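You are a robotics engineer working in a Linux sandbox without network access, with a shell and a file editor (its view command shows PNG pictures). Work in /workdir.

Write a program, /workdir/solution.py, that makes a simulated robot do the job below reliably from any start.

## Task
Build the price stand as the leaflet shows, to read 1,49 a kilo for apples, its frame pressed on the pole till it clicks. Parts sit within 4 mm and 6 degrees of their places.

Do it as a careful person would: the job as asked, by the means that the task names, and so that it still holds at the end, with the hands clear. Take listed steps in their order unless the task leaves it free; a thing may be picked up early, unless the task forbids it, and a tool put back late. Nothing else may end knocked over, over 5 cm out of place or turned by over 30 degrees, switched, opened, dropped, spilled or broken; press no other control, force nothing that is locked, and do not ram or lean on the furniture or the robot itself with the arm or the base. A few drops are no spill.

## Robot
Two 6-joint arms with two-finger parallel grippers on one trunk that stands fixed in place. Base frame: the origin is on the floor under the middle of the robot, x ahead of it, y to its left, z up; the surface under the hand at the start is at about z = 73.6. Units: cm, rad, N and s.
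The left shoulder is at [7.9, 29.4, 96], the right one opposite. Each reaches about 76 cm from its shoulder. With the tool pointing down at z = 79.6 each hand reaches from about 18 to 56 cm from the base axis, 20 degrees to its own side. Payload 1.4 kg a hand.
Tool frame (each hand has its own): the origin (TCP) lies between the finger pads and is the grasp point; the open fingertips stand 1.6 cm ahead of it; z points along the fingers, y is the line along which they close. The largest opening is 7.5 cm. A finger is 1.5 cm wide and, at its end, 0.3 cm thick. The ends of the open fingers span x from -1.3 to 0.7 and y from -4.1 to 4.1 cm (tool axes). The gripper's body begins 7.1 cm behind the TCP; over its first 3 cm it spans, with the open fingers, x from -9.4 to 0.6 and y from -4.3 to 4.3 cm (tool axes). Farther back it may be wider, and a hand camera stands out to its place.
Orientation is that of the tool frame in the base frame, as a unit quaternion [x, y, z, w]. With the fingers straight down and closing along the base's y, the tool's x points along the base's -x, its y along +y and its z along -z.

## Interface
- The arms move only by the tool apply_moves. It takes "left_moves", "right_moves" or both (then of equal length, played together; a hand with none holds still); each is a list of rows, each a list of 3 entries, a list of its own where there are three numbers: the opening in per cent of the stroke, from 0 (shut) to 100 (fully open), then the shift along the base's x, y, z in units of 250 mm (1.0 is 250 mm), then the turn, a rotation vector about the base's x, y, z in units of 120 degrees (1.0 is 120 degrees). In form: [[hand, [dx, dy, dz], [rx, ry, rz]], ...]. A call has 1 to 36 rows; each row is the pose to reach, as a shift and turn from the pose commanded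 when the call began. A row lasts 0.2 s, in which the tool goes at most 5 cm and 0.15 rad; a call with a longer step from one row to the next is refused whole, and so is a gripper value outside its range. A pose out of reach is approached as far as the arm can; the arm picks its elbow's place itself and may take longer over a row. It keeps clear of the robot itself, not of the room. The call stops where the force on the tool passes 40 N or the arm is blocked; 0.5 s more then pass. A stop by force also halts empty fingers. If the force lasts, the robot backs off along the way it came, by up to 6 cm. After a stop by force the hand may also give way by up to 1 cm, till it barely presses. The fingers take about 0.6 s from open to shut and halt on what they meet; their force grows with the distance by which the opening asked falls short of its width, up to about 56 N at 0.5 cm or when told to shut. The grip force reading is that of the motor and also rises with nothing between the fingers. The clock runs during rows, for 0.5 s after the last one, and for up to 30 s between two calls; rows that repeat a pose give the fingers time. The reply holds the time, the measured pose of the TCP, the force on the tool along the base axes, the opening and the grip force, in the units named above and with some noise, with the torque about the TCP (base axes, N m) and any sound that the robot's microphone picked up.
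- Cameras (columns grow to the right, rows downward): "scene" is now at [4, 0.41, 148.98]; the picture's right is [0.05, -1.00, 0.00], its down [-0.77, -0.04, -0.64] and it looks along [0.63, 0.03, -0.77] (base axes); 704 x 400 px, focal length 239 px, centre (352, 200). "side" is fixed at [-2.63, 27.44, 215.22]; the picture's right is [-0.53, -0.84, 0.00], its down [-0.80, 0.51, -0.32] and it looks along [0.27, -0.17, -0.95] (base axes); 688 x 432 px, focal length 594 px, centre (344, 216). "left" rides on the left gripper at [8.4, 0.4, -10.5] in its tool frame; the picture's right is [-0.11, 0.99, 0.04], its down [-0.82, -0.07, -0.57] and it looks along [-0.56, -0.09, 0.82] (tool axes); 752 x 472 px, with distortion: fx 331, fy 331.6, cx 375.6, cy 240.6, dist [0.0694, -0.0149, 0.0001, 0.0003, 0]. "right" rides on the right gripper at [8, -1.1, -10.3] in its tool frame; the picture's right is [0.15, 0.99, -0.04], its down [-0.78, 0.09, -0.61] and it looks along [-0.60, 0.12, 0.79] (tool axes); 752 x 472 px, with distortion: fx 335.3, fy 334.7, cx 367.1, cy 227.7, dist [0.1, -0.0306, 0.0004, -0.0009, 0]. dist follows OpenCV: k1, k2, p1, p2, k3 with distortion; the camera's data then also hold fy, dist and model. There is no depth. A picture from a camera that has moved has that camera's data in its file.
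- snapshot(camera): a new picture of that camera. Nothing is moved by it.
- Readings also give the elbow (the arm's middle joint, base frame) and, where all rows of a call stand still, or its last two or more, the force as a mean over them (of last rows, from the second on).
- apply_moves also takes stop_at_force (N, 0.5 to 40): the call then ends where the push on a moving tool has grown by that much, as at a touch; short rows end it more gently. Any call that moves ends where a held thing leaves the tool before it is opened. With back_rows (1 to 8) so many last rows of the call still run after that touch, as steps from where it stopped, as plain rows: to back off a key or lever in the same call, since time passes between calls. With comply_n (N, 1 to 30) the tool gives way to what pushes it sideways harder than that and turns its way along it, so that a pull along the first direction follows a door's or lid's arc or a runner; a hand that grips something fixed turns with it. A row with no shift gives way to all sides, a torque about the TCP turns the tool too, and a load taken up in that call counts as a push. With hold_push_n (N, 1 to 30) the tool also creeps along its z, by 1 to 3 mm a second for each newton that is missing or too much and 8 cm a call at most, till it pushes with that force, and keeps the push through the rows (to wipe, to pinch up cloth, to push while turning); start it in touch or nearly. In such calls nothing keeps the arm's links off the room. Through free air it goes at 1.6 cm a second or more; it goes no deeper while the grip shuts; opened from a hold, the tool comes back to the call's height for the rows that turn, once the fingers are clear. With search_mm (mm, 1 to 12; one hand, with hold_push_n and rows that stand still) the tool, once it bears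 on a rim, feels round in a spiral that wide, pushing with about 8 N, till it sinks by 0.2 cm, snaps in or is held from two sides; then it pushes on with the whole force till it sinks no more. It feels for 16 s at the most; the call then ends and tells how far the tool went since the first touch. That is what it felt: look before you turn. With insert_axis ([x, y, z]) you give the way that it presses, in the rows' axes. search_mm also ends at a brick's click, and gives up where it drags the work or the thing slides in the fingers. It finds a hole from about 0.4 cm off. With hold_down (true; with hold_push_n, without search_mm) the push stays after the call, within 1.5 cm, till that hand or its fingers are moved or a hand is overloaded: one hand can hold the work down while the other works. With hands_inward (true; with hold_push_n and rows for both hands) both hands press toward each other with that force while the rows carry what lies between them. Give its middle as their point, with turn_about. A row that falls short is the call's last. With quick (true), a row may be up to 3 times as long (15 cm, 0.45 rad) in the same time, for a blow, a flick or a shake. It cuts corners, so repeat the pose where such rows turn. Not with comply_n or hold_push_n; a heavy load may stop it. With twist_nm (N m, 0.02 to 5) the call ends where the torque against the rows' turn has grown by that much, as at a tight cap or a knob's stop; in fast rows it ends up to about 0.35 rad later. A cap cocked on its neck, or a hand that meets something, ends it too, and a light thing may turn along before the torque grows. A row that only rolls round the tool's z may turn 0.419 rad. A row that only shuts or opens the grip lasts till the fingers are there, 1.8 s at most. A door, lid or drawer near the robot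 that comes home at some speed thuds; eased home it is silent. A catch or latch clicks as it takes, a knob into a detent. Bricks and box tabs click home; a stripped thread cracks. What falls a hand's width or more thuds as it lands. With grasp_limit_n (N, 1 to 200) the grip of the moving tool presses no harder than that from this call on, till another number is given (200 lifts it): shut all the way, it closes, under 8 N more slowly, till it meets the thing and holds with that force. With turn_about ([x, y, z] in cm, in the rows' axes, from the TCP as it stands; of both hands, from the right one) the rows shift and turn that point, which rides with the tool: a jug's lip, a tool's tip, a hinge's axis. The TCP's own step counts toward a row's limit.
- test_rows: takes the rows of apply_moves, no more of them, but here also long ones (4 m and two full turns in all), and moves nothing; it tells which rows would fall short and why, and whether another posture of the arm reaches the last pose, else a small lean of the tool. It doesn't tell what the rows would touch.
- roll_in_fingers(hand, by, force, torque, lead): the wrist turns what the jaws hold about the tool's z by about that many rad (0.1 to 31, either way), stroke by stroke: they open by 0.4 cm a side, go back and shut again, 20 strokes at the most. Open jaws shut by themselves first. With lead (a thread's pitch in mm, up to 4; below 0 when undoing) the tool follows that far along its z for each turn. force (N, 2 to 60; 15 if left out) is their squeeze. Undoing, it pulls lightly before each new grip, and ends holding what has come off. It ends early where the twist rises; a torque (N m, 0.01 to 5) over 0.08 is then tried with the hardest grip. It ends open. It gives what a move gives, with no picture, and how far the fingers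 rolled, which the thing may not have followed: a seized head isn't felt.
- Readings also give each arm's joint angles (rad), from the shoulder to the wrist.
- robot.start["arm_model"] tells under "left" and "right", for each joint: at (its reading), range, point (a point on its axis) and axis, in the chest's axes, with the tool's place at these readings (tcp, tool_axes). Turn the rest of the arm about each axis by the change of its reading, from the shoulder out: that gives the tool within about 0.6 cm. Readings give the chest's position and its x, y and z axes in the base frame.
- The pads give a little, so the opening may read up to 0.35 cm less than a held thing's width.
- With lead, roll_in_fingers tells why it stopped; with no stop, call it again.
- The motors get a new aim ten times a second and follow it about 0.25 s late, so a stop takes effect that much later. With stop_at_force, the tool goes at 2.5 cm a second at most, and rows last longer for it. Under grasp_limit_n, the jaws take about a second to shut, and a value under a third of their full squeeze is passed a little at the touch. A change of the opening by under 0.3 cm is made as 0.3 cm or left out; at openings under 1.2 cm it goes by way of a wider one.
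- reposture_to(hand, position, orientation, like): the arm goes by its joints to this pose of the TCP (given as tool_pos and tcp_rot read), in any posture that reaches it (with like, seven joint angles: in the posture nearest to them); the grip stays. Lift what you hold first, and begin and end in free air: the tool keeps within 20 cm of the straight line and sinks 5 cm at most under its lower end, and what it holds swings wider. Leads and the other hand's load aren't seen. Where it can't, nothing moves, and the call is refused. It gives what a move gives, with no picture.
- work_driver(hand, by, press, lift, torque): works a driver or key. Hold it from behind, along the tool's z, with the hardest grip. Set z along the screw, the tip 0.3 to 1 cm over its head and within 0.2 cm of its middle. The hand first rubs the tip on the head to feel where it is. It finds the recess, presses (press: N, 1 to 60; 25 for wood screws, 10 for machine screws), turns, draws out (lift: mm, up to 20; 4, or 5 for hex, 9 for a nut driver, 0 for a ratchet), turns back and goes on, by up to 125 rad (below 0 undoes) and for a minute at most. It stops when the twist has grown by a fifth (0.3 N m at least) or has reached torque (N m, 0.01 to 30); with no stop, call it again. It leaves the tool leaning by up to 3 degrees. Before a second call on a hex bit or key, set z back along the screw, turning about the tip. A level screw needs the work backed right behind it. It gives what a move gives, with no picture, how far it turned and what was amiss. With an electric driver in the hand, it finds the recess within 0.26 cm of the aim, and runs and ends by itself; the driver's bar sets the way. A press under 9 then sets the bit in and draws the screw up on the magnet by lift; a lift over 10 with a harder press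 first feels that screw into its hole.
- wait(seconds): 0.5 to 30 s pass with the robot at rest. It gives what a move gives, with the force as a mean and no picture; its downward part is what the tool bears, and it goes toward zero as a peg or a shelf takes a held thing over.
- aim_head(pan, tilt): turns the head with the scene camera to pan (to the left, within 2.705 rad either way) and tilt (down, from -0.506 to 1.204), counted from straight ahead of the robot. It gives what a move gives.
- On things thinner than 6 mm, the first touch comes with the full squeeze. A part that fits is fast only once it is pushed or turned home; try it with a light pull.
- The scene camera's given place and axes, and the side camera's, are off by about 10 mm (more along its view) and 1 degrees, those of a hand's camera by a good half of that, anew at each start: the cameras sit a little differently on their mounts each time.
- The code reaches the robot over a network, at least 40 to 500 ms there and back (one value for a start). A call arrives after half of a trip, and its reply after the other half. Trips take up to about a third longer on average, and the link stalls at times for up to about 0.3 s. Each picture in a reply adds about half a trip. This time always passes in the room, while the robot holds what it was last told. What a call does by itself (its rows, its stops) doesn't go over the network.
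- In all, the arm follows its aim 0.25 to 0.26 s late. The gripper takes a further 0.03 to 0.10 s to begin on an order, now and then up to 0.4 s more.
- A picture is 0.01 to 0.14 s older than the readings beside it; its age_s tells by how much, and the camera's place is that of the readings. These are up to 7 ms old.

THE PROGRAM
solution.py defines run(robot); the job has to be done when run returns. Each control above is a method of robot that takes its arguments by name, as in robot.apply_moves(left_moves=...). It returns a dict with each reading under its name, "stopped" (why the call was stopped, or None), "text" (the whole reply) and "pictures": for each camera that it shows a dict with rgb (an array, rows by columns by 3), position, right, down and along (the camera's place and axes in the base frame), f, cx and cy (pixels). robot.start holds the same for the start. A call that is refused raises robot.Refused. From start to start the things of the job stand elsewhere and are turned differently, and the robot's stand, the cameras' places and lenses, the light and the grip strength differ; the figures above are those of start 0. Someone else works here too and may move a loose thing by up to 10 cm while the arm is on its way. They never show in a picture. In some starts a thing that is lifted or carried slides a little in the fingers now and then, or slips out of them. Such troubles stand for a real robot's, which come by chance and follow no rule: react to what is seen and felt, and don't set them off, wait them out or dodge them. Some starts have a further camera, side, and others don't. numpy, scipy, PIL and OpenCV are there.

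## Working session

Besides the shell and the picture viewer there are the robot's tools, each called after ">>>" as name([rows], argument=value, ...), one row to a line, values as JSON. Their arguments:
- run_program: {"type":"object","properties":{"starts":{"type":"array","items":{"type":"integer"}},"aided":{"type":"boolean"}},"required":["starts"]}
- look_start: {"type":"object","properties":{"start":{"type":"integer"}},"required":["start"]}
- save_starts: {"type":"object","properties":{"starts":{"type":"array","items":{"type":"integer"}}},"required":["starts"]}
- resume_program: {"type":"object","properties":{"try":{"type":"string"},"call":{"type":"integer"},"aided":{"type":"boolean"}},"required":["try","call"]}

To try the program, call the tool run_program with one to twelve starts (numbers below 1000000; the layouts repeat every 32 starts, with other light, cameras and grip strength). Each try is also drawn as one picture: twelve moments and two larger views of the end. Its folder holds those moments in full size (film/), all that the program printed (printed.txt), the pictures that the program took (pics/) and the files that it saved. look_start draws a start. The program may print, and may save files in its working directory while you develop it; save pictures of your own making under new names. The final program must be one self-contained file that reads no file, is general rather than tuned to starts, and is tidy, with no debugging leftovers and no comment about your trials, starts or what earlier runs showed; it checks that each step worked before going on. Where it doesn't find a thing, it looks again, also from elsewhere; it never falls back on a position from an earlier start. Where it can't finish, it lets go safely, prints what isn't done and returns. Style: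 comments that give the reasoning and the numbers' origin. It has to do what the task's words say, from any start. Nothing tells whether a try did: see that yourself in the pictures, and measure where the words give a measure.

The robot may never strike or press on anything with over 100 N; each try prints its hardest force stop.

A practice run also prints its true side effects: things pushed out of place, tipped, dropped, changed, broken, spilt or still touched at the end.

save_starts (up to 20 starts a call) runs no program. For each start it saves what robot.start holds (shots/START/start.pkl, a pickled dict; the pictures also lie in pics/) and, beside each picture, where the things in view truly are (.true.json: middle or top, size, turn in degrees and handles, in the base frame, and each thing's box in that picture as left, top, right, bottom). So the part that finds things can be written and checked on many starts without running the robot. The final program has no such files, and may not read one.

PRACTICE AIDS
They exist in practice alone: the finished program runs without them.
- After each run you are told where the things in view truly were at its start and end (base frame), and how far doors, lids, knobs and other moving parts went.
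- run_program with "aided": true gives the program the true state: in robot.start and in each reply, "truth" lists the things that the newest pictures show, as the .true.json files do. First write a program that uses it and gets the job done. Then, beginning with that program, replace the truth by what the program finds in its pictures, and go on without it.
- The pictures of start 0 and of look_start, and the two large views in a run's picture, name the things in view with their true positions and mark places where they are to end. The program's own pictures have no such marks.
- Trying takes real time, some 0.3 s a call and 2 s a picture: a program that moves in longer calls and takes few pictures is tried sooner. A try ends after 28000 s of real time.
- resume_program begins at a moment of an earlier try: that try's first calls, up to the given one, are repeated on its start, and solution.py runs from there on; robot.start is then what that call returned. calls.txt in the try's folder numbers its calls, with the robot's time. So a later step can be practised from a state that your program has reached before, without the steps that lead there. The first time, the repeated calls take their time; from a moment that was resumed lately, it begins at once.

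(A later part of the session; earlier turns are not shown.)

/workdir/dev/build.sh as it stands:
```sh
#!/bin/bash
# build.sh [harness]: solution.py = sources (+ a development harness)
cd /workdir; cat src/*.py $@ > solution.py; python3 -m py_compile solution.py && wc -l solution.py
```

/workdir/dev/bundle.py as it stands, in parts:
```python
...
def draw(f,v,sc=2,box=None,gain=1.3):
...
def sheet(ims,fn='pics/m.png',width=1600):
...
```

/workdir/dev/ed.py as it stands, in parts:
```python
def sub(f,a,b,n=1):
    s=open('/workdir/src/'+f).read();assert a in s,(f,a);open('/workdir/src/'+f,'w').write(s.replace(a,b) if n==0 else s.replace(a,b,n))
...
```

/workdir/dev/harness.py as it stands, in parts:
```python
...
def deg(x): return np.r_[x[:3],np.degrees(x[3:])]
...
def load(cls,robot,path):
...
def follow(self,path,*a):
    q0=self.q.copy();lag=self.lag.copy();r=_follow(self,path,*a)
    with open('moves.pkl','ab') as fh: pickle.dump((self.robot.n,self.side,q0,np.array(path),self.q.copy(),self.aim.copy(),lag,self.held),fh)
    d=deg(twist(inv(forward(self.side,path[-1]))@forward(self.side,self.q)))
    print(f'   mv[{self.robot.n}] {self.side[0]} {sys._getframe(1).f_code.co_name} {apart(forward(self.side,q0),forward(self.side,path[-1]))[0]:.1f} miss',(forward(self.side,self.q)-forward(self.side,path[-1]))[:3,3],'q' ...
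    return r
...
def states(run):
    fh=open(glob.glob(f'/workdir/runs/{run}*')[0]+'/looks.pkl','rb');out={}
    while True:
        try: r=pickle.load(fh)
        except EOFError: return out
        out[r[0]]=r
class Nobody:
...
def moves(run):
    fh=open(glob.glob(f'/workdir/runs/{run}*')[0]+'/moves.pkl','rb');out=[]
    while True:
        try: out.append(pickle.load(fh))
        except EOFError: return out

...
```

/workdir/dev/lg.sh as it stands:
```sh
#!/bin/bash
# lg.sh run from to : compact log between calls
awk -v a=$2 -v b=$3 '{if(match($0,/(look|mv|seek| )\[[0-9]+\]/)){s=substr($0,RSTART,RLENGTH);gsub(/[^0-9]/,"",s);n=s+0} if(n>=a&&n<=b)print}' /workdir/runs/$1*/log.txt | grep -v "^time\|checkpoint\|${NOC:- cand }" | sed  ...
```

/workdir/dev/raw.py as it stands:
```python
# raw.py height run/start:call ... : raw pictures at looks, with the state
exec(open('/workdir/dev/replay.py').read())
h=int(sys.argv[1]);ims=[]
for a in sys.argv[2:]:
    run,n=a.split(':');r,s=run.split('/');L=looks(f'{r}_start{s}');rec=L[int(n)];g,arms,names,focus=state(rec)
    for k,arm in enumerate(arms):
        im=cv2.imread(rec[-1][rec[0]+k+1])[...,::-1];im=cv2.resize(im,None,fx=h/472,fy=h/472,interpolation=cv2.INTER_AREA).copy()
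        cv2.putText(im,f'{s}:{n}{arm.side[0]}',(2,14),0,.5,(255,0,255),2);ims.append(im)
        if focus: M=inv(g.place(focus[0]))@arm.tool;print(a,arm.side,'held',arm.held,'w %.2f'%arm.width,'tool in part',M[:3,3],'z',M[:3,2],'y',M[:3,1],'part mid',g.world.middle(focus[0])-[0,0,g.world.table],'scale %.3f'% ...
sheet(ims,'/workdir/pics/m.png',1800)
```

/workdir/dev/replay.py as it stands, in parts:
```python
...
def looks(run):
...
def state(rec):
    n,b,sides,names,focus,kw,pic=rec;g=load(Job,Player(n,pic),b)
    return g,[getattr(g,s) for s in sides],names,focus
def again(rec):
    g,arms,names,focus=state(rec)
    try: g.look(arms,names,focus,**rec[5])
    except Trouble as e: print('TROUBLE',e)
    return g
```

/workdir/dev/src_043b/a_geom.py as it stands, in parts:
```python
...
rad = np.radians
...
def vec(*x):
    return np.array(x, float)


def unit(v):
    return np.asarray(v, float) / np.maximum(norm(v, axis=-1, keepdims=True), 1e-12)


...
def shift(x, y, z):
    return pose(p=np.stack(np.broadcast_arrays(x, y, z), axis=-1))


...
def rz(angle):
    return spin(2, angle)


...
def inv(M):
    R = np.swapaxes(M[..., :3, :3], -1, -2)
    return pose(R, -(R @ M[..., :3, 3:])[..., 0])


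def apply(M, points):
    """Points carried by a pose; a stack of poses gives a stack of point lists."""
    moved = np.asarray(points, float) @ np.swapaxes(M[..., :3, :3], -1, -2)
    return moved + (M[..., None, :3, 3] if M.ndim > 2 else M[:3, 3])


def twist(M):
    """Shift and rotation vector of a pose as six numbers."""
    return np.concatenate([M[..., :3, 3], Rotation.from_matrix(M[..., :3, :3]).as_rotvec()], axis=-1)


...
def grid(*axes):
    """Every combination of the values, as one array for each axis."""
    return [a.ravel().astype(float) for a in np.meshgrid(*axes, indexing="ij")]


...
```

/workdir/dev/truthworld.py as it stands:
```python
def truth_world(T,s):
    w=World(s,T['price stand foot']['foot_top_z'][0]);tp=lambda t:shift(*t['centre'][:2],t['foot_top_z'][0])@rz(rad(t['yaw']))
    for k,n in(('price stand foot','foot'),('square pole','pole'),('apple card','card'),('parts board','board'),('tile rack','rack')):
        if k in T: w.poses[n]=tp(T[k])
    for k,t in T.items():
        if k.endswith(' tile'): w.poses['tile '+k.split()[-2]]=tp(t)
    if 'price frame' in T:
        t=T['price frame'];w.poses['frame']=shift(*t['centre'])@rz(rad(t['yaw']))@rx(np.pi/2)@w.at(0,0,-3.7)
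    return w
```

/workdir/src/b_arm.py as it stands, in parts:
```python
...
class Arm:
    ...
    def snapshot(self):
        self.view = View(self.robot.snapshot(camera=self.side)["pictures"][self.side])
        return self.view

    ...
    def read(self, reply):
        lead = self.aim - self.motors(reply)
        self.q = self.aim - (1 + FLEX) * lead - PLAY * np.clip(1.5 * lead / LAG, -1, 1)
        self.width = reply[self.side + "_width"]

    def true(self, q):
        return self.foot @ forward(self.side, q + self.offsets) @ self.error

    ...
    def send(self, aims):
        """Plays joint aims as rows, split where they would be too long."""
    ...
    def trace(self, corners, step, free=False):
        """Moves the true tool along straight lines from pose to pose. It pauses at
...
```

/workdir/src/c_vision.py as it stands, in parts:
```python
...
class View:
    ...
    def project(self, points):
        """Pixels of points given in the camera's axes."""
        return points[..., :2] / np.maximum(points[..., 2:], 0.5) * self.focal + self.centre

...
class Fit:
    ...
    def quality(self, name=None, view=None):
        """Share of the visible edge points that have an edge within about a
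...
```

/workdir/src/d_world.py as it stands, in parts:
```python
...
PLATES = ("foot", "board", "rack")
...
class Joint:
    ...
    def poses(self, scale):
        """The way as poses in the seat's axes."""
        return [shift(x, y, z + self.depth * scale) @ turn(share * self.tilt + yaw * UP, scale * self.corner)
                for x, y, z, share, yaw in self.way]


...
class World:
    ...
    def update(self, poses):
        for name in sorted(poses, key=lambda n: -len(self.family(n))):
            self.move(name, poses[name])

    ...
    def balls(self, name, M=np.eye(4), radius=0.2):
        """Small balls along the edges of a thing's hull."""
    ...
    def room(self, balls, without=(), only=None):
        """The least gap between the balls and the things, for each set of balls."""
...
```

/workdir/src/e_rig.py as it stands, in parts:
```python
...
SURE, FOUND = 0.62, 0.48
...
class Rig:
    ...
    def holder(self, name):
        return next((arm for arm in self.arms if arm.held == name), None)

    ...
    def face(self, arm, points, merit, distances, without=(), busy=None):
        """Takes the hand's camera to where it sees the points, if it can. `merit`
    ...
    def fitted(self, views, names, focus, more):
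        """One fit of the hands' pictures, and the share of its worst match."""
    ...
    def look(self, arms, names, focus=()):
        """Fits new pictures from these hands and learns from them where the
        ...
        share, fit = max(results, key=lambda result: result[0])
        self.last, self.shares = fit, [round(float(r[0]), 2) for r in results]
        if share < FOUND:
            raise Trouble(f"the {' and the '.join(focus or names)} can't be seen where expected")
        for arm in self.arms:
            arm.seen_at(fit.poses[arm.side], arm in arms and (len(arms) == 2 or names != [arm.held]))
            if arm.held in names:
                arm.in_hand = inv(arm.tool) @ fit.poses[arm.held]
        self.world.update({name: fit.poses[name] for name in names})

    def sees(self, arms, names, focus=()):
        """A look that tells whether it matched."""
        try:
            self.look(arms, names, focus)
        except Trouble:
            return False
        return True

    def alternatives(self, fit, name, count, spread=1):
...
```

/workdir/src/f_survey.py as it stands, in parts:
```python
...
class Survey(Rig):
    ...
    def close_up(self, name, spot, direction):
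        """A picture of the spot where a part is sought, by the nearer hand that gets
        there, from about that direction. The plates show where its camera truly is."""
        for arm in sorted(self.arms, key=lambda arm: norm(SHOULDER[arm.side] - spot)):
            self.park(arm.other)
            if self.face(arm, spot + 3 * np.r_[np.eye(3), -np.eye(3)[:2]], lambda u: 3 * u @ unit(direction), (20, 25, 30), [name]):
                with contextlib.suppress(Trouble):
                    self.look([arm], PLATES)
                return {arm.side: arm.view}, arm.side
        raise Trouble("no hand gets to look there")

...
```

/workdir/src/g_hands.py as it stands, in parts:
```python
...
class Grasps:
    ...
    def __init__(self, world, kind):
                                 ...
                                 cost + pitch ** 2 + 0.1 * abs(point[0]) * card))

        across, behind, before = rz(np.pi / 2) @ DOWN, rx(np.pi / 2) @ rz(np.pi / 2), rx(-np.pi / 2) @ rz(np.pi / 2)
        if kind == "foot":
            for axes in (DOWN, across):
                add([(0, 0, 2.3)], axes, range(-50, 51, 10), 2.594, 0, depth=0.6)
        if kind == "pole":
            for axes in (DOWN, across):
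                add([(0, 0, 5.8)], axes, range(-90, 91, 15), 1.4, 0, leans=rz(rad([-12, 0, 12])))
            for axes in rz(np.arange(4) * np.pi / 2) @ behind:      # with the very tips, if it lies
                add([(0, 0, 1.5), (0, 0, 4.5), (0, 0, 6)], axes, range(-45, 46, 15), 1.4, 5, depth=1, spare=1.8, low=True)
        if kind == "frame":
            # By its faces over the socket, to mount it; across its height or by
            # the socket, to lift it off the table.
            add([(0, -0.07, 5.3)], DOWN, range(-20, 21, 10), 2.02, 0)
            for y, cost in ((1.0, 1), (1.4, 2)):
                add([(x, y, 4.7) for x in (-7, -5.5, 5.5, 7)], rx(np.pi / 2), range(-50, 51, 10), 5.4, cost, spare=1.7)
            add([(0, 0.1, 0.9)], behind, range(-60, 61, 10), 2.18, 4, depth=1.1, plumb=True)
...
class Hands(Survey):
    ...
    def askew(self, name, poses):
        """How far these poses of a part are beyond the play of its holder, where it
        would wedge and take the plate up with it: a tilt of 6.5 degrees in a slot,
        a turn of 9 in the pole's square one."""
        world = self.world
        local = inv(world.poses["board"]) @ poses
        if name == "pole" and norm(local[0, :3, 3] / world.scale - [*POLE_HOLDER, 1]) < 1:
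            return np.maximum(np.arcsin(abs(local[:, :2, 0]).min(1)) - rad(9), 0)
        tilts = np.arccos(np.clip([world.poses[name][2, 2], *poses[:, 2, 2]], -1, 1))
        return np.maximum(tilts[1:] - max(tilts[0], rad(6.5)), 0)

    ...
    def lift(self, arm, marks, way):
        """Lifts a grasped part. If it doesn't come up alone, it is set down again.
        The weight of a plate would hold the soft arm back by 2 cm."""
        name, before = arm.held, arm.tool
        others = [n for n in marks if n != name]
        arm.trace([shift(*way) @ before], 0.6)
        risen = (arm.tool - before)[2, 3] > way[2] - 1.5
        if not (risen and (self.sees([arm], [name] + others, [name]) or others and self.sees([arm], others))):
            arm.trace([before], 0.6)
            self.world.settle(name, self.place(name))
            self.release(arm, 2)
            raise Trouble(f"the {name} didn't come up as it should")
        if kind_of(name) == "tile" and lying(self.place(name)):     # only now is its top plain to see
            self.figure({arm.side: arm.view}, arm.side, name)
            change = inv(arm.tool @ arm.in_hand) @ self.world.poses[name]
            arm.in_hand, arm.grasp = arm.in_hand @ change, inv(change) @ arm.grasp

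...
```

```bash
cd /workdir && cat > /tmp/e.py <<'EOF'
exec(open('/workdir/dev/ed.py').read())
sub('g_hands.py','leans=rz(rad([-12, 0, 12])))\n            for axes in rz','leans=rz(rad(range(-12, 13, 6))))\n            for axes in rz')
sub('g_hands.py','''        """How far these poses of a part are beyond the play of its holder, where it
        would wedge and take the plate up with it: a tilt of 6.5 degrees in a slot,
        a turn of 9 in the pole's square one."""''','''        """How far these poses of a part are from safe ones. Held askew in its holder,
        it would wedge and take the plate up with it: a flat part at a tilt of about 7
        degrees, the pole at a turn of 11."""''')
sub('g_hands.py','.min(1)) - rad(9), 0)','.min(1)) - rad(5), 0)')
sub('g_hands.py','''        The weight of a plate would hold the soft arm back by 2 cm."""''','''        A plate's weight holds the soft arm back by 1.3 to 2 cm, its own friction
        seldom by over 0.8."""''')
sub('g_hands.py','''        risen = (arm.tool - before)[2, 3] > way[2] - 1.5
        if not (risen and (self.sees([arm], [name] + others, [name]) or others and self.sees([arm], others))):
''','''        short = way[2] - (arm.tool - before)[2, 3]
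        share = self.sees([arm], [name] + others, [name]) or len(others) and self.sees([arm], others)
        if short > 1.5 or share < (SURE if short > 0.8 else FOUND):
''')
sub('e_rig.py','''        self.world.update({name: fit.poses[name] for name in names})

    def sees(self, arms, names, focus=()):
        """A look that tells whether it matched."""
        try:
            self.look(arms, names, focus)
        except Trouble:
            return False
        return True
''','''        self.world.update({name: fit.poses[name] for name in names})
        return share

    def sees(self, arms, names, focus=()):
        """A look that tells how well it matched, and 0 if it didn't."""
        try:
            return self.look(arms, names, focus)
        except Trouble:
            return 0
''')
sub('f_survey.py','''                with contextlib.suppress(Trouble):
                    self.look([arm], PLATES)
''','''                self.sees([arm], PLATES)
''')
EOF
python3 /tmp/e.py; dev/lg.sh 051_start499 284 290 200;  dev/lg.sh 051_start503 252 258 200; grep -n "look.*card" runs/051_start499/log.txt runs/051_start503/log.txt | sed -E 's/ +/ /g; s/.*start//; s/d[lr]\[.*//' | head -24
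```

```text
 look[285] r+l S[0.8] foot:0.96/0.8 pole:0.00/0.6 frame:0.76/0.7 nine:0.93/0.8 one:0.84/0.8 kilo:0.97/0.8 four:0.97/0.8 dr[-0.0 -0.0 -0.0 0.0 -0.0 -0.0] dl[0. 0. 0.0 -0.0 0.0 -0.0] d_tile kilo[0.2 0. 
height 0.02
===== card
 mv[287] r travel 39.9 miss [0.1 -0.1 0.1] F [0.1, -0.3, -1.3]
 mv[288] l travel 42.2 miss [-0.0 0.0 0.3] F [-6.1, -2.9, -0.9]
 look[289] l S[0.33, 0.3] board:0.6 card:0.2 dl[0. 0. 0. 0. 0. 0.] d_card[0. 0. 0. 0. 0. 0.]
Trouble with the card: the card can't be seen where expected
===== card
 mv[290] l travel 34.3 miss [0.1 -0.1 0.0] F [2.6, 1.9, 2.5]
 mv[252] l trace 5.0 miss [-0. 0.0 -0.3] F [-0.3, -0.3, -1.4]
 look[254] l+r S[0.6] foot:0.97/0.8 pole:0.00/0.6 frame:0.79/0.7 nine:0.83/0.7 one:0.00/0.5 kilo:0.78/0.6 four:0.87/0.4 dl[-0.0 -0.1 -0.0 0.3 -0.1 -0.0] dr[-0.0 0.0 0.0 0.0 -0.0 0.0] d_tile kilo[0.2 0
height 0.01
===== card
 mv[255] r travel 45.5 miss [-0.0 0.0 0.1] F [-2.4, 1.3, -2.7]
 mv[256] l travel 48.7 miss [-0.1 -0.1 -0.1] F [-2.6, -3.4, -0.7]
 look[257] l S[0.37, 0.3] board:0.5 card:0.2 dl[0. 0. 0. 0. 0. 0.] d_card[0. 0. 0. 0. 0. 0.]
Trouble with the card: the card can't be seen where expected
===== card
 mv[258] l trace 5.0 miss [-0.0 -0.1 -0.0] F [0.2, -0.9, -1.4]
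499/log.txt:187: look[37] l doubt[1.0] 1.9s S[0.68] board:0.74 card:0.83 pole:0.71 
499/log.txt:189: look[39] l doubt[0.41] 1.5s S[0.7] board:0.71 card:0.80 pole:0.73 
499/log.txt:192: look[42] l doubt[0.35] 2.2s S[0.65] board:0.76 card:0.22 pole:0.67 
499/log.txt:196: look[47] l doubt[0.36] 2.6s S[0.68] pole:0.86 board:0.80 card:0.22 
499/log.txt:426: look[289] l doubt[1.0] 3.2s S[0.33, 0.35] board:0.69 card:0.20 
503/log.txt:166: look[13] l doubt[1.0] 1.5s S[0.62] board:0.55 card:0.72 pole:0.71 
503/log.txt:168: look[15] l doubt[0.32] 1.7s S[0.61, 0.61] board:0.52 card:0.84 pole:0.74 
503/log.txt:171: look[18] l doubt[0.35] 1.2s S[0.65] board:0.62 card:0.55 pole:0.71 
503/log.txt:175: look[23] l doubt[0.36] 2.0s S[0.51, 0.5] pole:0.73 board:0.51 card:0.21 
503/log.txt:401: look[257] l doubt[1.0] 2.1s S[0.37, 0.36] board:0.50 card:0.28 
```

View /workdir/runs/051_start499/film.png

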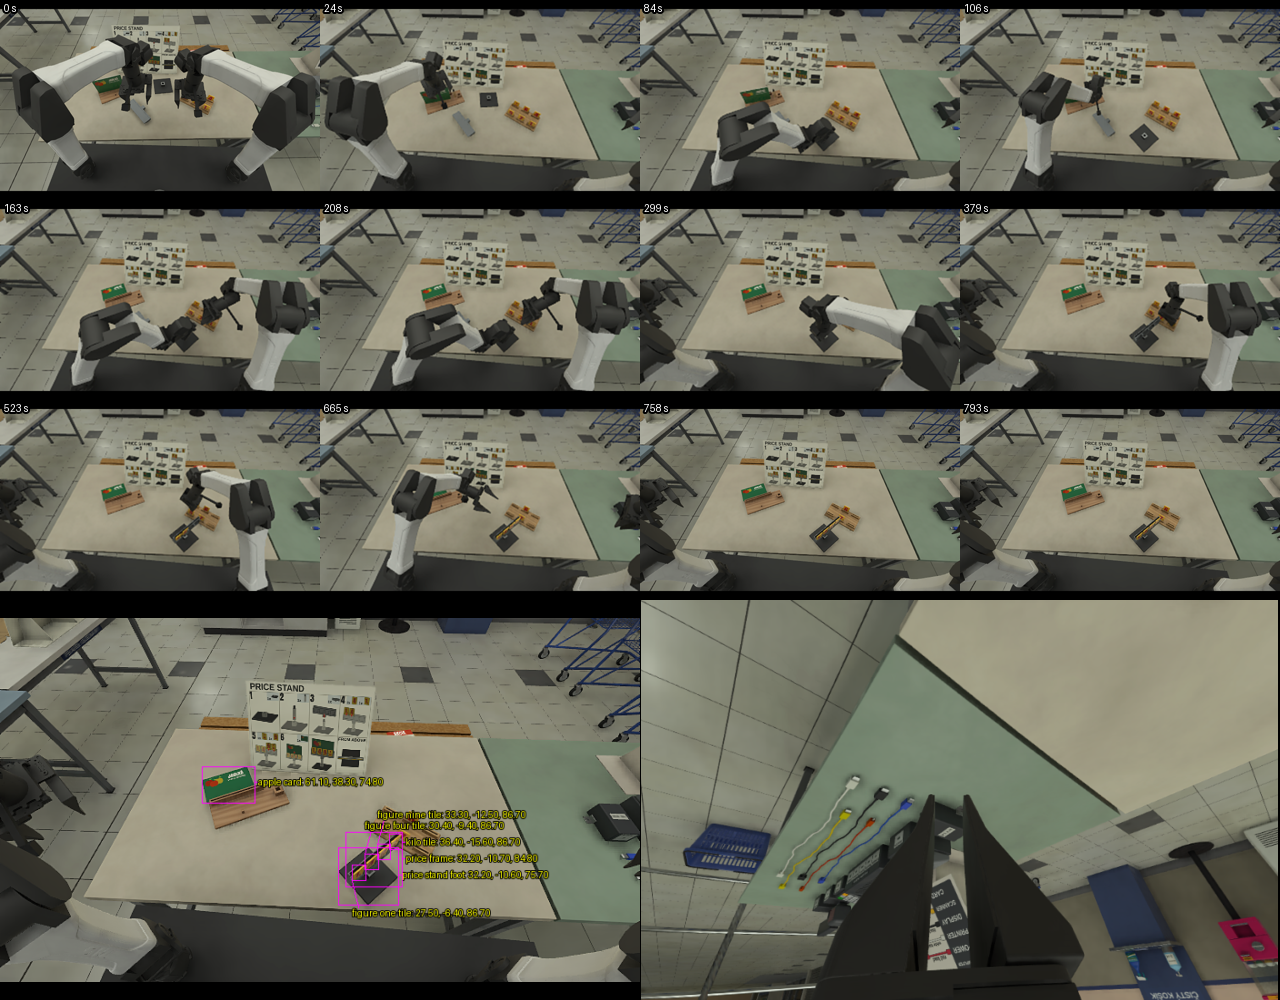

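```bash
cd /workdir && cat > dev/cardgap.py <<'EOF'
exec(open('/workdir/dev/replay.py').read())
for d in sorted(glob.glob('/workdir/runs/0[3-9]*_start*')):
    r=d.split('/')[-1]
    if int(r.split('start')[1])%32 not in (19,23) or not os.path.exists(d+'/looks.pkl'): continue
    try: S=states(r)
    except Exception: continue
    prev=None
    for n,rec in S.items():
        if n>90: break
        try: g=load(Job,Nobody(),rec[1])
        except Exception: break
        a=g.holder('pole')
        if a and prev is not None and not prev.holder('pole'):
            b=getattr(prev,a.side);B=b.balls(b.q,b.width);gaps=prev.world.room(B[:,None],only=['card']);i=np.argsort(gaps)[:3]
            C=inv(b.tool)@prev.world.poses['card'];P=apply(C,np.transpose(grid([-9,9],[0],[12.5]))*g.world.scale)
            print(r,n,i,gaps[i].round(1),'card top corners in tool',P.round(1).tolist(),'w',b.width)
        prev=g
EOF
python3 dev/cardgap.py; python3 dev/raw.py 300 051/499:39 051/499:42 051/503:15 051/503:18 >/dev/null
```

```text
040_start179 78 [22 19 18] [0.4 0.5 0.6] card top corners in tool [[-6.0, 19.9, -1.5], [-5.5, 2.9, -2.1]] w 3.9
040_start183 24 [31 28 25] [1.3 2.  2.2] card top corners in tool [[-7.3, 21.6, -3.4], [-6.7, 4.0, -3.7]] w 4.0
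043_start339 44 [25 22 21] [0.9 1.  1.1] card top corners in tool [[-4.7, 19.6, -0.7], [-4.1, 3.1, -1.7]] w 3.07
044_start403 41 [25 22 21] [0.6 0.9 0.9] card top corners in tool [[-4.1, 19.6, -1.7], [-4.1, 3.0, -2.0]] w 3.06
049_start471 26 [31 28 25] [1.4 2.1 2.4] card top corners in tool [[-7.8, 21.3, -3.3], [-6.9, 4.0, -3.8]] w 3.99
051_start499 46 [25 28 24] [0.1 0.1 0.3] card top corners in tool [[-5.7, 19.7, -2.4], [-5.2, 3.0, -3.5]] w 3.89
051_start503 22 [31 28 25] [1.2 2.  2.4] card top corners in tool [[-7.6, 21.8, -3.6], [-6.7, 4.2, -3.9]] w 3.99
```

View /workdir/pics/m.png

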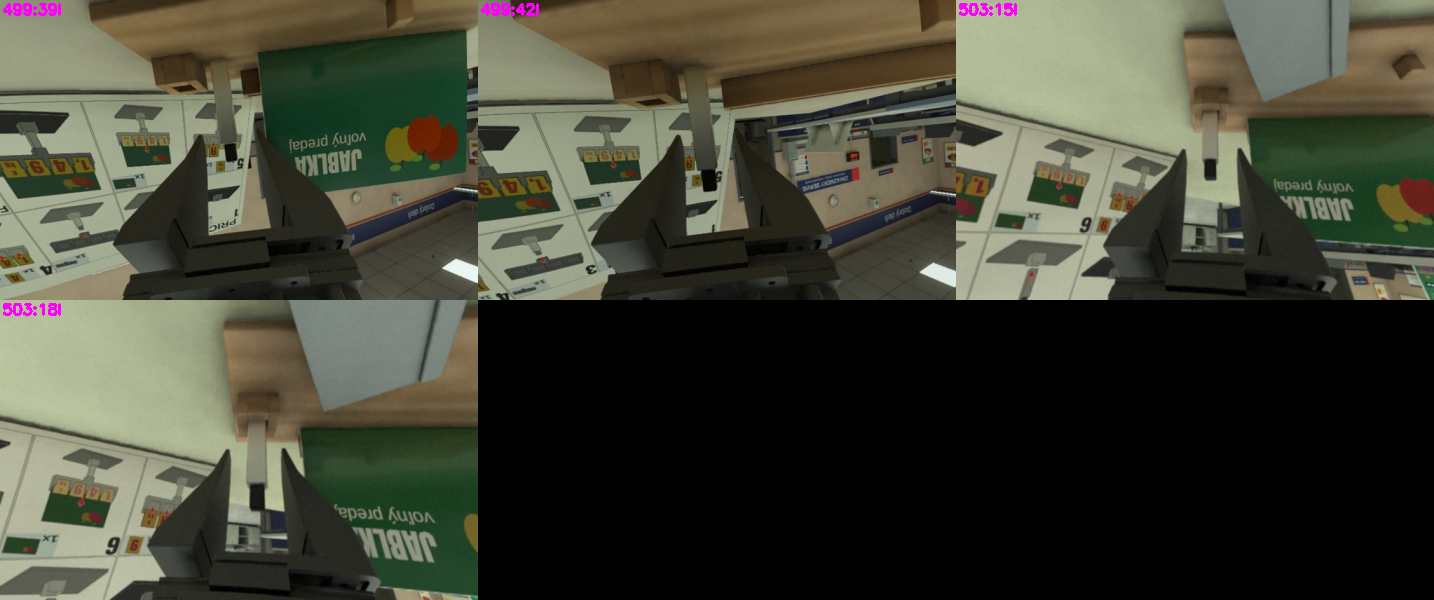

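```bash
cd /workdir && dev/lg.sh 051_start503 11 24 220; python3 dev/raw.py 420 051/503:23 049/471:27; cat > /tmp/t.py <<'EOF'
exec(open('/workdir/dev/replay.py').read())
for r,ks in (('051_start503',(13,15,18,23)),('051_start499',(37,39,42))):
  L=looks(r)
  for k in ks:
    g=state(L[k])[0];w=g.world;print(r,k,deg(twist(inv(w.poses['board'])@w.poses['card'])),w.scale)
EOF
python3 /tmp/t.py
```

```text
 mv[11] r travel 58.6 miss [-0.0 0.0 -0.3] F [1.9, -1.3, 1.2]
 mv[12] l travel 14.5 miss [-0.1 -0.0 -0.3] F [-3.0, 0.0, 0.6]
 look[13] l S[0.6] board:0.5 card:0.7 pole:0.7 dl[-0.2 -0.1 -0.0 -0.2 0.1 0.4] d_pole[-0.0 -0.0 0. -0.5 -0.2 0.7]
 mv[14] l trace 2.3 miss [-0.3 -0.0 -0.3] F [-0.4, -0.2, 1.7]
 look[15] l S[0.61, 0.6] board:0.5 card:0.8 pole:0.7 dl[0.0 -0.0 0.0 0.0 0.3 -0.0] d_pole[-0.0 0.0 0. -0.3 0.1 0.1]
 mv[16] l settle 0.6 miss [0.1 0.0 0.1] F [2.0, -0.3, -0.7] w3.99
 mv[17] l trace 3.5 miss [-0.0 -0.1 -0.1] F [-2.8, -0.7, 0.6]
 look[18] l S[0.6] board:0.6 card:0.5 pole:0.7 dl[-0.0 -0.0 0.0 0.2 -0.1 0.0] d_pole[-0.0 -0.0 -0. -0.3 -0.0 0.1]
 mv[19] l settle 0.3 miss [-0. 0.0 -0.0] F [1.4, 0.4, -1.6] w3.99
 mv[20] l grip 0.0 miss [-0.0 0.0 -0.0] F [0.0, 0.0, 0.7] w1.25
 mv[22] l trace 3.5 miss [-0.1 -0.1 -0.1] F [-0.3, -0.2, -2.8]
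 look[23] l S[0.51, 0.5] pole:0.7 board:0.5 card:0.2 dl[0.0 0.0 0.1 -0.1 0.5 0.0] d_pole[-0.0 0.0 -0.0 -1.3 0.2 -0.0]
 mv[24] l travel 30.4 miss [-0.1 0.1 -0.1] F [-2.5, 1.8, -0.7]
051/503:23 left held pole w 1.25 tool in part [-0.   -0.01  5.56] z [-0.    0.51 -0.86] y [-1.  0.  0.] part mid [45.6  35.27  8.51] scale 0.979 mount [0.05 0.29 0.17 0.12 0.17 0.19]
049/471:27 left held pole w 1.28 tool in part [ 0.   -0.01  5.54] z [-0.    0.5  -0.87] y [-1. -0. -0.] part mid [45.57 34.8   8.49] scale 0.964 mount [ 0.08 -0.32 -0.7   0.33 -0.12 -0.03]
051_start503 13 [-1.99  3.37  0.91  0.14 -0.64 -1.51] 0.9788880147634952
051_start503 15 [-2.1   3.31  0.91 -1.35 -0.14  0.22] 0.9788880147634952
051_start503 18 [-2.15  3.29  0.91 -1.35  0.08  0.76] 0.9788880147634952
051_start503 23 [-2.15  3.29  0.91 -1.73  0.41  0.93] 0.9788880147634952
051_start499 37 [ -3.67   1.72   0.89  -0.71   0.02 -10.42] 0.9313336684168628
051_start499 39 [-3.69  1.73  0.89 -2.75  0.19 -9.95] 0.9313336684168628
051_start499 42 [-3.69  1.73  0.89 -3.02  0.08 -9.58] 0.9313336684168628
```

View /workdir/pics/m.png

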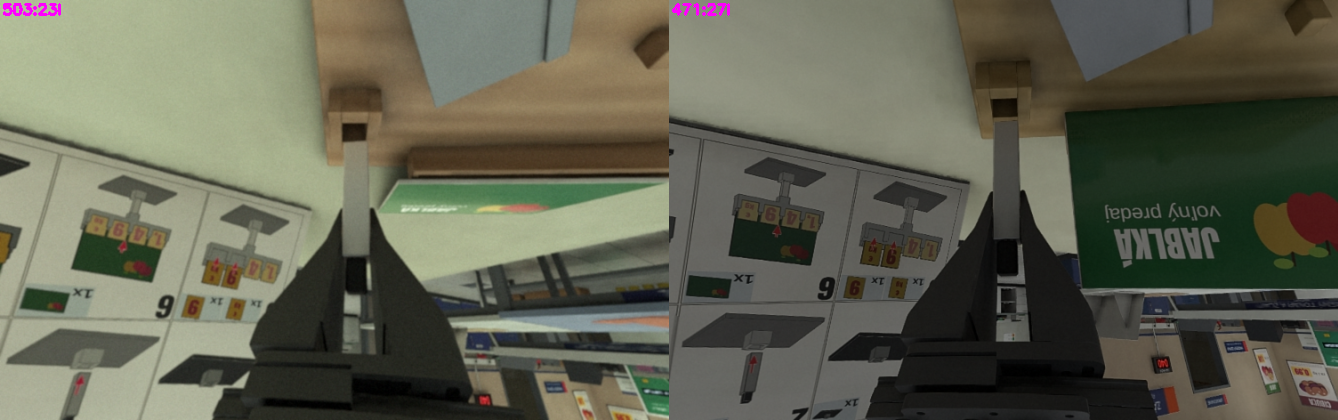

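```bash
cd /workdir && cat > /tmp/t.py <<'EOF'
exec(open('/workdir/dev/replay.py').read())
ims=[]
for r,ks in (('051_start503',(13,15,18)),('049_start471',None),('040_start183',None)):
  L=looks(r)
  for k in ks or [k for k in L if list(L[k][4])==['pole']][:4]:
    g=again(L[k]);w=g.world;arm=g.left;w.rests['card']=('board',(0.5,0.5,0.02,0.1,0.02,0.1),None)
    s,f=g.fitted({'left':arm.view},['board','card','pole'],['card'],0.0)
    C=inv(arm.tool)@f.poses['card'];P=apply(C,np.transpose(grid([-9,9],[0],[12.5]))*g.world.scale)
    print(r,k,round(f.quality('card')[0],2),deg(twist(inv(f.poses['board'])@f.poses['card'])),P.round(1).tolist())
    if r[-3:]=='503' and k>13: ims.append(draw(f,'left',1,False))
sheet(ims,'/workdir/pics/m.png',1500)
EOF
python3 /tmp/t.py
```

```text
051_start503 13 0.79 [-2.11  3.2   0.91 -2.66 -0.1   0.09] [[-7.4, 21.8, 2.6], [-6.7, 4.2, 2.1]]
051_start503 15 0.87 [-2.2   3.34  0.91 -2.14  0.2   1.05] [[-8.1, 21.6, -0.2], [-7.3, 4.0, -0.4]]Traceback (most recent call last):
  File "/tmp/t.py", line 10, in <module>
    if r[-3:]=='503' and k>13: ims.append(draw(f,'left',1,False))
                                          ~~~~^^^^^^^^^^^^^^^^^^
  File "<string>", line 38, in draw
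TypeError: 'bool' object is not subscriptable
```

View /workdir/pics/m.png

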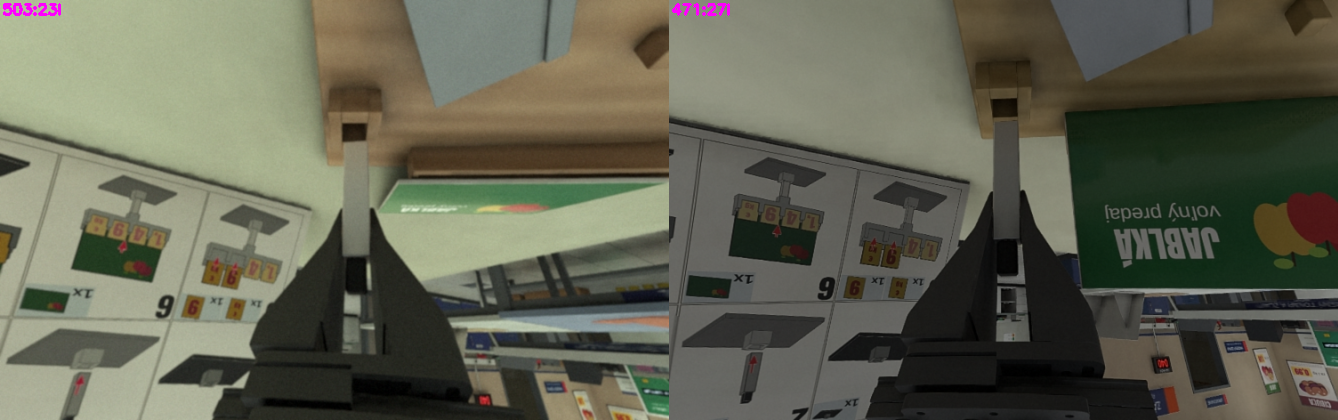

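```bash
cd /workdir && sed -i '/ims.append/d; /^sheet/d' /tmp/t.py && python3 /tmp/t.py; grep -n "card" runs/049_start471/log.txt | grep -v cand | sed -n 5,40p | sed -E 's/ +/ /g; s/d[lr]\[.*//' | cut -c1-130 | head -20
```

```text
051_start503 13 0.79 [-2.11  3.2   0.91 -2.66 -0.1   0.09] [[-7.4, 21.8, 2.6], [-6.7, 4.2, 2.1]]
051_start503 15 0.87 [-2.2   3.34  0.91 -2.14  0.2   1.05] [[-8.1, 21.6, -0.2], [-7.3, 4.0, -0.4]]
051_start503 18 0.63 [-2.22  3.28  0.91 -3.03  0.61  1.82] [[-7.6, 21.8, -3.8], [-7.1, 4.2, -3.7]]
049_start471 13 0.9 [-2.12  3.39  0.83 -2.79  0.17  1.54] [[-7.2, 21.4, 2.9], [-6.9, 4.0, 2.6]]
049_start471 15 0.89 [-2.1   3.27  0.84 -2.5  -0.22  1.3 ] [[-8.0, 21.4, 0.2], [-7.4, 4.0, -0.1]]
049_start471 19 0.69 [-1.99  3.17  0.85 -2.27 -0.2   1.23] [[-7.5, 21.5, -3.4], [-6.6, 4.2, -3.9]]
049_start471 27 0.85 [-2.12  3.22  0.85 -3.55  0.27  4.6 ] [[-5.5, 21.4, -0.5], [-5.8, 4.1, -0.2]]
040_start183 13 0.85 [-1.99  3.32  0.83 -2.59  0.03 -0.65] [[-6.9, 21.6, 2.5], [-6.8, 4.0, 2.2]]
040_start183 15 0.82 [-2.11  3.32  0.83 -2.44 -0.12  1.18] [[-6.9, 22.1, -0.3], [-7.1, 4.5, -0.1]]
040_start183 18 0.66 [-2.12  3.3   0.83 -2.67  0.   -0.42] [[-7.7, 21.7, -3.4], [-7.0, 4.1, -3.6]]
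040_start183 25 0.74 [-2.16  3.31  0.83 -4.01 -0.21  1.05] [[-5.9, 21.8, -0.4], [-5.7, 4.2, -0.4]]
172: look[19] l doubt[0.37] 1.4s S[0.74] board:0.77 card:0.70 pole:0.79 
179: look[27] l doubt[0.36] 1.7s S[0.68] pole:0.84 board:0.57 card:0.80 
543:===== card
544:== checkpoint before_card at call 301
548: look[304] l doubt[1.0] 1.4s S[0.67] board:0.75 card:0.70 
550: look[306] l doubt[0.34] 1.1s S[0.77] board:0.76 card:0.84 
552: look[308] l doubt[0.35] 1.2s S[0.68] board:0.73 card:0.71 
558: look[315] l doubt[0.44] 1.1s S[0.73] card:0.82 board:0.69 
560:Trouble with the card: the left arm was stopped (stopped in row 20 (left hand): the held thing left the tool; the commanded po
561:===== card
562:== checkpoint before_card at call 318
596: seek[322] card scene True 0.5s foot
606: seek[324] card left True 0.9s table
607: figure card left apples
608:Trouble with the card: no hand can reach the card
609:===== card
610:== checkpoint before_card at call 324
643: seek[327] card scene True 0.3s foot
652: seek[329] card left True 0.4s foot
653: figure card left back
```

```bash
cd /workdir && sed -n 17,24p runs/051_start503/calls.txt; cat > dev/x_probe.py <<'EOF'
def run(robot):
    S=states('051_start503');g=load(Job,robot,S[22][1]);a=g.left
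    m=[m for m in moves('051_start503') if m[0]==20][0];a.aim=m[5];a.lag=m[6];a.read(robot.start)
    def show():
        rep=g.robot.snapshot(camera='left')
        print(*[(t['name'][:9],np.round(t.get('centre',0),2).tolist(),t.get('yaw_deg',t.get('turned'))) for t in rep['truth'] if t['name'] in('apple card','parts board','square pole')])
    show();T=a.tool
    for z in (0.5,1,1.5,2,2.5,3.5):
        a.trace([shift(0,0,z)@T],0.6);show()
EOF
dev/build.sh dev/harness.py dev/x_probe.py
```

```text
17 72.0 s apply_moves
18 72.1 s snapshot
19 73.8 s apply_moves
20 75.1 s apply_moves
21 75.9 s apply_moves
22 78.1 s apply_moves
23 78.3 s snapshot
24 86.8 s apply_moves
2413 solution.py
```

>>> resume_program(try="051_start503", call=21, aided=true)

```text
start 503: the program ran to its end; ended at 86 s after 13 calls; force stops 0; side effects: price pole is still touched; picture: runs/052_start503/film.png
truly, at the start (base frame, cm): price stand foot middle [35.7, 6.3, 75.5], turned -176.0 degrees; square pole middle [45.3, 35.0, 79.1], turned 45.0 degrees; figure one tile middle [50.0, -6.4, 77.7], turned -96.0 degrees; figure four tile middle [57.5, -7.2, 77.7], turned -96.0 degrees; figure nine tile middle [51.5, 7.5, 77.7], turned -96.0 degrees; kilo tile middle [59.0, 6.7, 77.7], turned -96.0 degrees; apple card middle [39.8, 47.1, 81.0], turned -51.0 degrees; price frame middle [34.5, 30.0, 75.5], turned 69.0 degrees; parts board middle [38.4, 43.5, 75.6], turned -51.0 degrees; figure seven tile middle [50.8, 0.5, 77.7], turned -96.0 degrees; tile rack middle [54.5, 0.1, 75.3], turned -96.0 degrees; figure six tile middle [58.3, -0.3, 77.7], turned -96.0 degrees; leaflet middle [72.5, 21.5, 87.2], turned -81.0 degrees
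truly, at the end (base frame, cm): price stand foot middle [35.7, 6.3, 75.5], turned -176.0 degrees; square pole middle [45.0, 35.0, 82.3], turned 44.0 degrees; figure one tile middle [50.0, -6.4, 77.7], turned -96.0 degrees; figure four tile middle [57.5, -7.2, 77.7], turned -96.0 degrees; figure nine tile middle [51.5, 7.5, 77.7], turned -96.0 degrees; kilo tile middle [59.0, 6.7, 77.7], turned -96.0 degrees; apple card middle [45.2, 50.5, 75.9], turned -51.0 degrees; price frame middle [34.5, 30.0, 75.5], turned 69.0 degrees; parts board middle [38.4, 43.5, 75.6], turned -51.0 degrees; leaflet middle [72.5, 21.5, 87.2], turned -81.0 degrees; figure seven tile middle [50.8, 0.5, 77.7], turned -96.0 degrees; tile rack middle [54.5, 0.1, 75.3], turned -96.0 degrees; figure six tile middle [58.3, -0.3, 77.7], turned -96.0 degrees
('square po', [45.3, 35.0, 79.1], None) ('apple car', [45.2, 50.5, 75.9], None) ('parts boa', [38.4, 43.5, 75.6], None)
   mv[24] l trace 0.5 miss [-0.01 -0.03 -0.2 ] q [ 0  6  0 -3  0 -1] F [-0.6, -0.2, -3.2] w1.25
('square po', [45.2, 35.0, 79.4], None) ('apple car', [45.2, 50.5, 75.9], None) ('parts boa', [38.4, 43.5, 75.6], None)
   mv[26] l trace 0.7 miss [-0.   -0.01 -0.12] q [-1  5 -2  1 -2 -3] F [-0.1, 0.3, -2.1]
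('square po', [45.2, 35.0, 80.0], None) ('apple car', [45.2, 50.5, 75.9], None) ('parts boa', [38.4, 43.5, 75.6], None)
   mv[28] l trace 0.6 miss [-0.03 -0.01 -0.17] q [ 0  3  4 -7  0 -1] F [1.2, 0.0, -2.9]
('square po', [45.2, 35.0, 80.4], None) ('apple car', [45.2, 50.5, 75.9], None) ('parts boa', [38.4, 43.5, 75.6], None)
   mv[30] l trace 0.7 miss [-0.03 -0.07 -0.19] q [ -1   1   8 -12   2   2] F [-0.4, 0.1, -2.3]
('square po', [45.2, 35.0, 80.9], None) ('apple car', [45.2, 50.5, 75.9], None) ('parts boa', [38.4, 43.5, 75.6], None)
   mv[32] l trace 0.7 miss [-0.2  -0.13 -0.22] q [-3  1  7 -3 -1 -2] F [-0.4, 1.2, -2.5]
('square po', [45.0, 35.0, 81.4], None) ('apple car', [45.2, 50.5, 75.9], None) ('parts boa', [38.4, 43.5, 75.6], None)
   mv[34] l trace 1.2 miss [-0.13 -0.1  -0.25] q [-2  5  3  0  0  0] F [0.0, 0.3, -2.3]
('square po', [45.0, 35.0, 82.3], None) ('apple car', [45.2, 50.5, 75.9], None) ('parts boa', [38.4, 43.5, 75.6], None)
```

```bash
cd /workdir && cat > dev/x_probe.py <<'EOF'
def run(robot):
    S=states('051_start503');g=load(Job,robot,S[17][1]);a=g.left;M={m[0]:m for m in moves('051_start503')}
    def show(tag):
        rep=g.robot.snapshot(camera='left')
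        print(tag,rep['t'],rep['left_width'],*[(t['name'][:5],np.round(t.get('centre',0),2).tolist()) for t in rep['truth'] if t['name'] in('apple card','parts board','square pole')])
    show('now');g.robot.wait(seconds=2);show('waited')
    a.follow(list(M[19][3]));show('settled');g.robot.wait(seconds=2);show('waited')
    a.opening=0;a.send([a.aim]);show('grip');show('grip');g.robot.wait(seconds=1);show('waited')
EOF
dev/build.sh dev/harness.py dev/x_probe.py
```

```text
2412 solution.py
```

>>> resume_program(try="051_start503", call=18, aided=true)

```text
start 503: the program crashed; ended at 72 s after 1 calls; force stops 0; side effects: none; picture: runs/053_start503/film.png
truly, at the start (base frame, cm): price stand foot middle [35.7, 6.3, 75.5], turned -176.0 degrees; square pole middle [45.3, 35.0, 79.1], turned 45.0 degrees; figure one tile middle [50.0, -6.4, 77.7], turned -96.0 degrees; figure four tile middle [57.5, -7.2, 77.7], turned -96.0 degrees; figure nine tile middle [51.5, 7.5, 77.7], turned -96.0 degrees; kilo tile middle [59.0, 6.7, 77.7], turned -96.0 degrees; apple card middle [39.8, 47.1, 81.0], turned -51.0 degrees; price frame middle [34.5, 30.0, 75.5], turned 69.0 degrees; parts board middle [38.4, 43.5, 75.6], turned -51.0 degrees; figure seven tile middle [50.8, 0.5, 77.7], turned -96.0 degrees; tile rack middle [54.5, 0.1, 75.3], turned -96.0 degrees; figure six tile middle [58.3, -0.3, 77.7], turned -96.0 degrees; leaflet middle [72.5, 21.5, 87.2], turned -81.0 degrees
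truly, at the end (base frame, cm): price stand foot middle [35.7, 6.3, 75.5], turned -176.0 degrees; square pole middle [45.3, 35.0, 79.1], turned 45.0 degrees; figure one tile middle [50.0, -6.4, 77.7], turned -96.0 degrees; figure four tile middle [57.5, -7.2, 77.7], turned -96.0 degrees; figure nine tile middle [51.5, 7.5, 77.7], turned -96.0 degrees; kilo tile middle [59.0, 6.7, 77.7], turned -96.0 degrees; apple card middle [39.8, 47.1, 81.0], turned -51.0 degrees; price frame middle [34.5, 30.0, 75.5], turned 69.0 degrees; parts board middle [38.4, 43.5, 75.6], turned -51.0 degrees; leaflet middle [72.5, 21.5, 87.2], turned -81.0 degrees; figure seven tile middle [50.8, 0.5, 77.7], turned -96.0 degrees; tile rack middle [54.5, 0.1, 75.3], turned -96.0 degrees; figure six tile middle [58.3, -0.3, 77.7], turned -96.0 degrees
Traceback (most recent call last):
  File "solution.py", line 2410, in run
    show('now');g.robot.wait(seconds=2);show('waited')
    ~~~~^^^^^^^
  File "solution.py", line 2409, in show
    print(tag,rep['t'],rep['left_width'],*[(t['name'][:5],np.round(t.get('centre',0),2).tolist()) for t in rep['truth'] if t['name'] in('apple card','parts board','square pole')])
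              ~~~^^^^^
KeyError: 't'
```

```bash
cd /workdir && sed -i "s/rep\['t'\],rep\['left_width'\],//" dev/x_probe.py; dev/build.sh dev/harness.py dev/x_probe.py
```

```text
2412 solution.py
```

>>> resume_program(try="051_start503", call=18, aided=true)

```text
start 503: the program ran to its end; ended at 83 s after 12 calls; force stops 0; side effects: price pole is still touched; picture: runs/054_start503/film.png
truly, at the start (base frame, cm): price stand foot middle [35.7, 6.3, 75.5], turned -176.0 degrees; square pole middle [45.3, 35.0, 79.1], turned 45.0 degrees; figure one tile middle [50.0, -6.4, 77.7], turned -96.0 degrees; figure four tile middle [57.5, -7.2, 77.7], turned -96.0 degrees; figure nine tile middle [51.5, 7.5, 77.7], turned -96.0 degrees; kilo tile middle [59.0, 6.7, 77.7], turned -96.0 degrees; apple card middle [39.8, 47.1, 81.0], turned -51.0 degrees; price frame middle [34.5, 30.0, 75.5], turned 69.0 degrees; parts board middle [38.4, 43.5, 75.6], turned -51.0 degrees; figure seven tile middle [50.8, 0.5, 77.7], turned -96.0 degrees; tile rack middle [54.5, 0.1, 75.3], turned -96.0 degrees; figure six tile middle [58.3, -0.3, 77.7], turned -96.0 degrees; leaflet middle [72.5, 21.5, 87.2], turned -81.0 degrees
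truly, at the end (base frame, cm): price stand foot middle [35.7, 6.3, 75.5], turned -176.0 degrees; square pole middle [45.2, 35.0, 79.1], turned 45.0 degrees; figure one tile middle [50.0, -6.4, 77.7], turned -96.0 degrees; figure four tile middle [57.5, -7.2, 77.7], turned -96.0 degrees; figure nine tile middle [51.5, 7.5, 77.7], turned -96.0 degrees; kilo tile middle [59.0, 6.7, 77.7], turned -96.0 degrees; apple card middle [43.5, 50.6, 76.1], turned -51.0 degrees; price frame middle [34.5, 30.0, 75.5], turned 70.0 degrees; parts board middle [38.3, 43.6, 75.6], turned -51.0 degrees; leaflet middle [72.5, 21.5, 87.2], turned -81.0 degrees; figure seven tile middle [50.8, 0.5, 77.7], turned -96.0 degrees; tile rack middle [54.5, 0.1, 75.3], turned -96.0 degrees; figure six tile middle [58.3, -0.3, 77.7], turned -96.0 degrees
now ('squar', [45.3, 35.0, 79.1]) ('apple', [39.8, 47.1, 81.0]) ('parts', [38.4, 43.5, 75.6])
waited ('squar', [45.3, 35.0, 79.1]) ('apple', [39.8, 47.1, 81.0]) ('parts', [38.4, 43.5, 75.6])
   mv[21] l run 0.3 miss [-0.    0.07 -0.09] q [ 3  3  0 -3  3  0] F [1.7, -0.1, -2.3] w3.99
settled ('squar', [45.3, 35.0, 79.1]) ('apple', [41.0, 48.1, 79.8]) ('parts', [38.4, 43.5, 75.6])
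waited ('squar', [45.3, 35.0, 79.1]) ('apple', [43.5, 50.6, 76.2]) ('parts', [38.4, 43.5, 75.6])
grip ('squar', [45.2, 35.0, 79.1]) ('apple', [43.5, 50.6, 76.2]) ('parts', [38.4, 43.6, 75.6])
grip ('squar', [45.2, 35.0, 79.1]) ('apple', [43.5, 50.6, 76.2]) ('parts', [38.4, 43.6, 75.6])
waited ('squar', [45.2, 35.0, 79.1]) ('apple', [43.5, 50.6, 76.1]) ('parts', [38.3, 43.6, 75.6])
```

```bash
cd /workdir && cat > dev/x_probe.py <<'EOF'
def run(robot):
    S=states('051_start503');g=load(Job,robot,S[17][1]);a=g.left;M={m[0]:m for m in moves('051_start503')}
    print('settle in tool',deg(twist(inv(a.tool)@a.true(M[19][3][-1]))))
    corner=apply(a.tool,[-7,4.2,-3.7]);g.left.view=None
    for k,d in enumerate(([0.3,-1,0.1],[0.2,-1,0.7],[-0.7,-1,0.3])):
        if g.face(g.right,corner+3*np.r_[np.eye(3),-np.eye(3)],lambda u:3*u@unit(vec(*d)),(20,25,30,35,40),list(g.world.poses)):
            v=g.right.snapshot();c=v.project(apply(inv(g.right.camera),corner))
            cv2.imwrite(f'p{k}.png',cv2.warpAffine(v.rgb,np.array([[3,0,270-3*c[0]],[0,3,270-3*c[1]]]),(540,540),flags=cv2.INTER_CUBIC)[...,::-1])
EOF
dev/build.sh dev/harness.py dev/x_probe.py
```

```text
2412 solution.py
```

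>>> resume_program(try="051_start503", call=18)

```text
start 503: the program ran to its end; ended at 92 s after 7 calls; force stops 0; side effects: none; picture: runs/055_start503/film.png
truly, at the start (base frame, cm): price stand foot middle [35.7, 6.3, 75.5], turned -176.0 degrees; square pole middle [45.3, 35.0, 79.1], turned 45.0 degrees; figure one tile middle [50.0, -6.4, 77.7], turned -96.0 degrees; figure four tile middle [57.5, -7.2, 77.7], turned -96.0 degrees; figure nine tile middle [51.5, 7.5, 77.7], turned -96.0 degrees; kilo tile middle [59.0, 6.7, 77.7], turned -96.0 degrees; apple card middle [39.8, 47.1, 81.0], turned -51.0 degrees; price frame middle [34.5, 30.0, 75.5], turned 69.0 degrees; parts board middle [38.4, 43.5, 75.6], turned -51.0 degrees; figure seven tile middle [50.8, 0.5, 77.7], turned -96.0 degrees; tile rack middle [54.5, 0.1, 75.3], turned -96.0 degrees; figure six tile middle [58.3, -0.3, 77.7], turned -96.0 degrees; leaflet middle [72.5, 21.5, 87.2], turned -81.0 degrees
truly, at the end (base frame, cm): price stand foot middle [35.7, 6.3, 75.5], turned -176.0 degrees; square pole middle [45.3, 35.0, 79.1], turned 45.0 degrees; figure one tile middle [50.0, -6.4, 77.7], turned -96.0 degrees; figure four tile middle [57.5, -7.2, 77.7], turned -96.0 degrees; figure nine tile middle [51.5, 7.5, 77.7], turned -96.0 degrees; kilo tile middle [59.0, 6.7, 77.7], turned -96.0 degrees; apple card middle [39.8, 47.1, 81.0], turned -51.0 degrees; price frame middle [34.5, 30.0, 75.5], turned 69.0 degrees; parts board middle [38.4, 43.5, 75.6], turned -51.0 degrees; leaflet middle [72.5, 21.5, 87.2], turned -81.0 degrees; figure seven tile middle [50.8, 0.5, 77.7], turned -96.0 degrees; tile rack middle [54.5, 0.1, 75.3], turned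 -96.0 degrees; figure six tile middle [58.3, -0.3, 77.7], turned -96.0 degrees
settle in tool [-0.17  0.16 -0.13 -0.54 -0.4  -0.36]
   mv[19] r travel 81.1 miss [ 0.02 -0.11 -0.14] q [-1 -3 10 -5  4  1] F [-3.2, -4.1, 1.0]
   mv[21] r travel 0.2 miss [-0.09 -0.02  0.  ] q [ 0 -1  3 -1 -5 -5] F [-3.6, -3.6, 0.5]
   mv[23] r travel 19.4 miss [-0.13 -0.   -0.61] q [ 1  9  5 -4 -4 -5] F [1.0, 4.1, -0.2]
```

```bash
cd /workdir && python3 -c "
import cv2,glob,numpy as np
im=np.hstack([cv2.imread(f) for f in sorted(glob.glob('runs/055*/p?.png'))]);cv2.imwrite('pics/m.png',(255*(im/255)**0.6).astype(np.uint8))"
```

```text
(no output)
```

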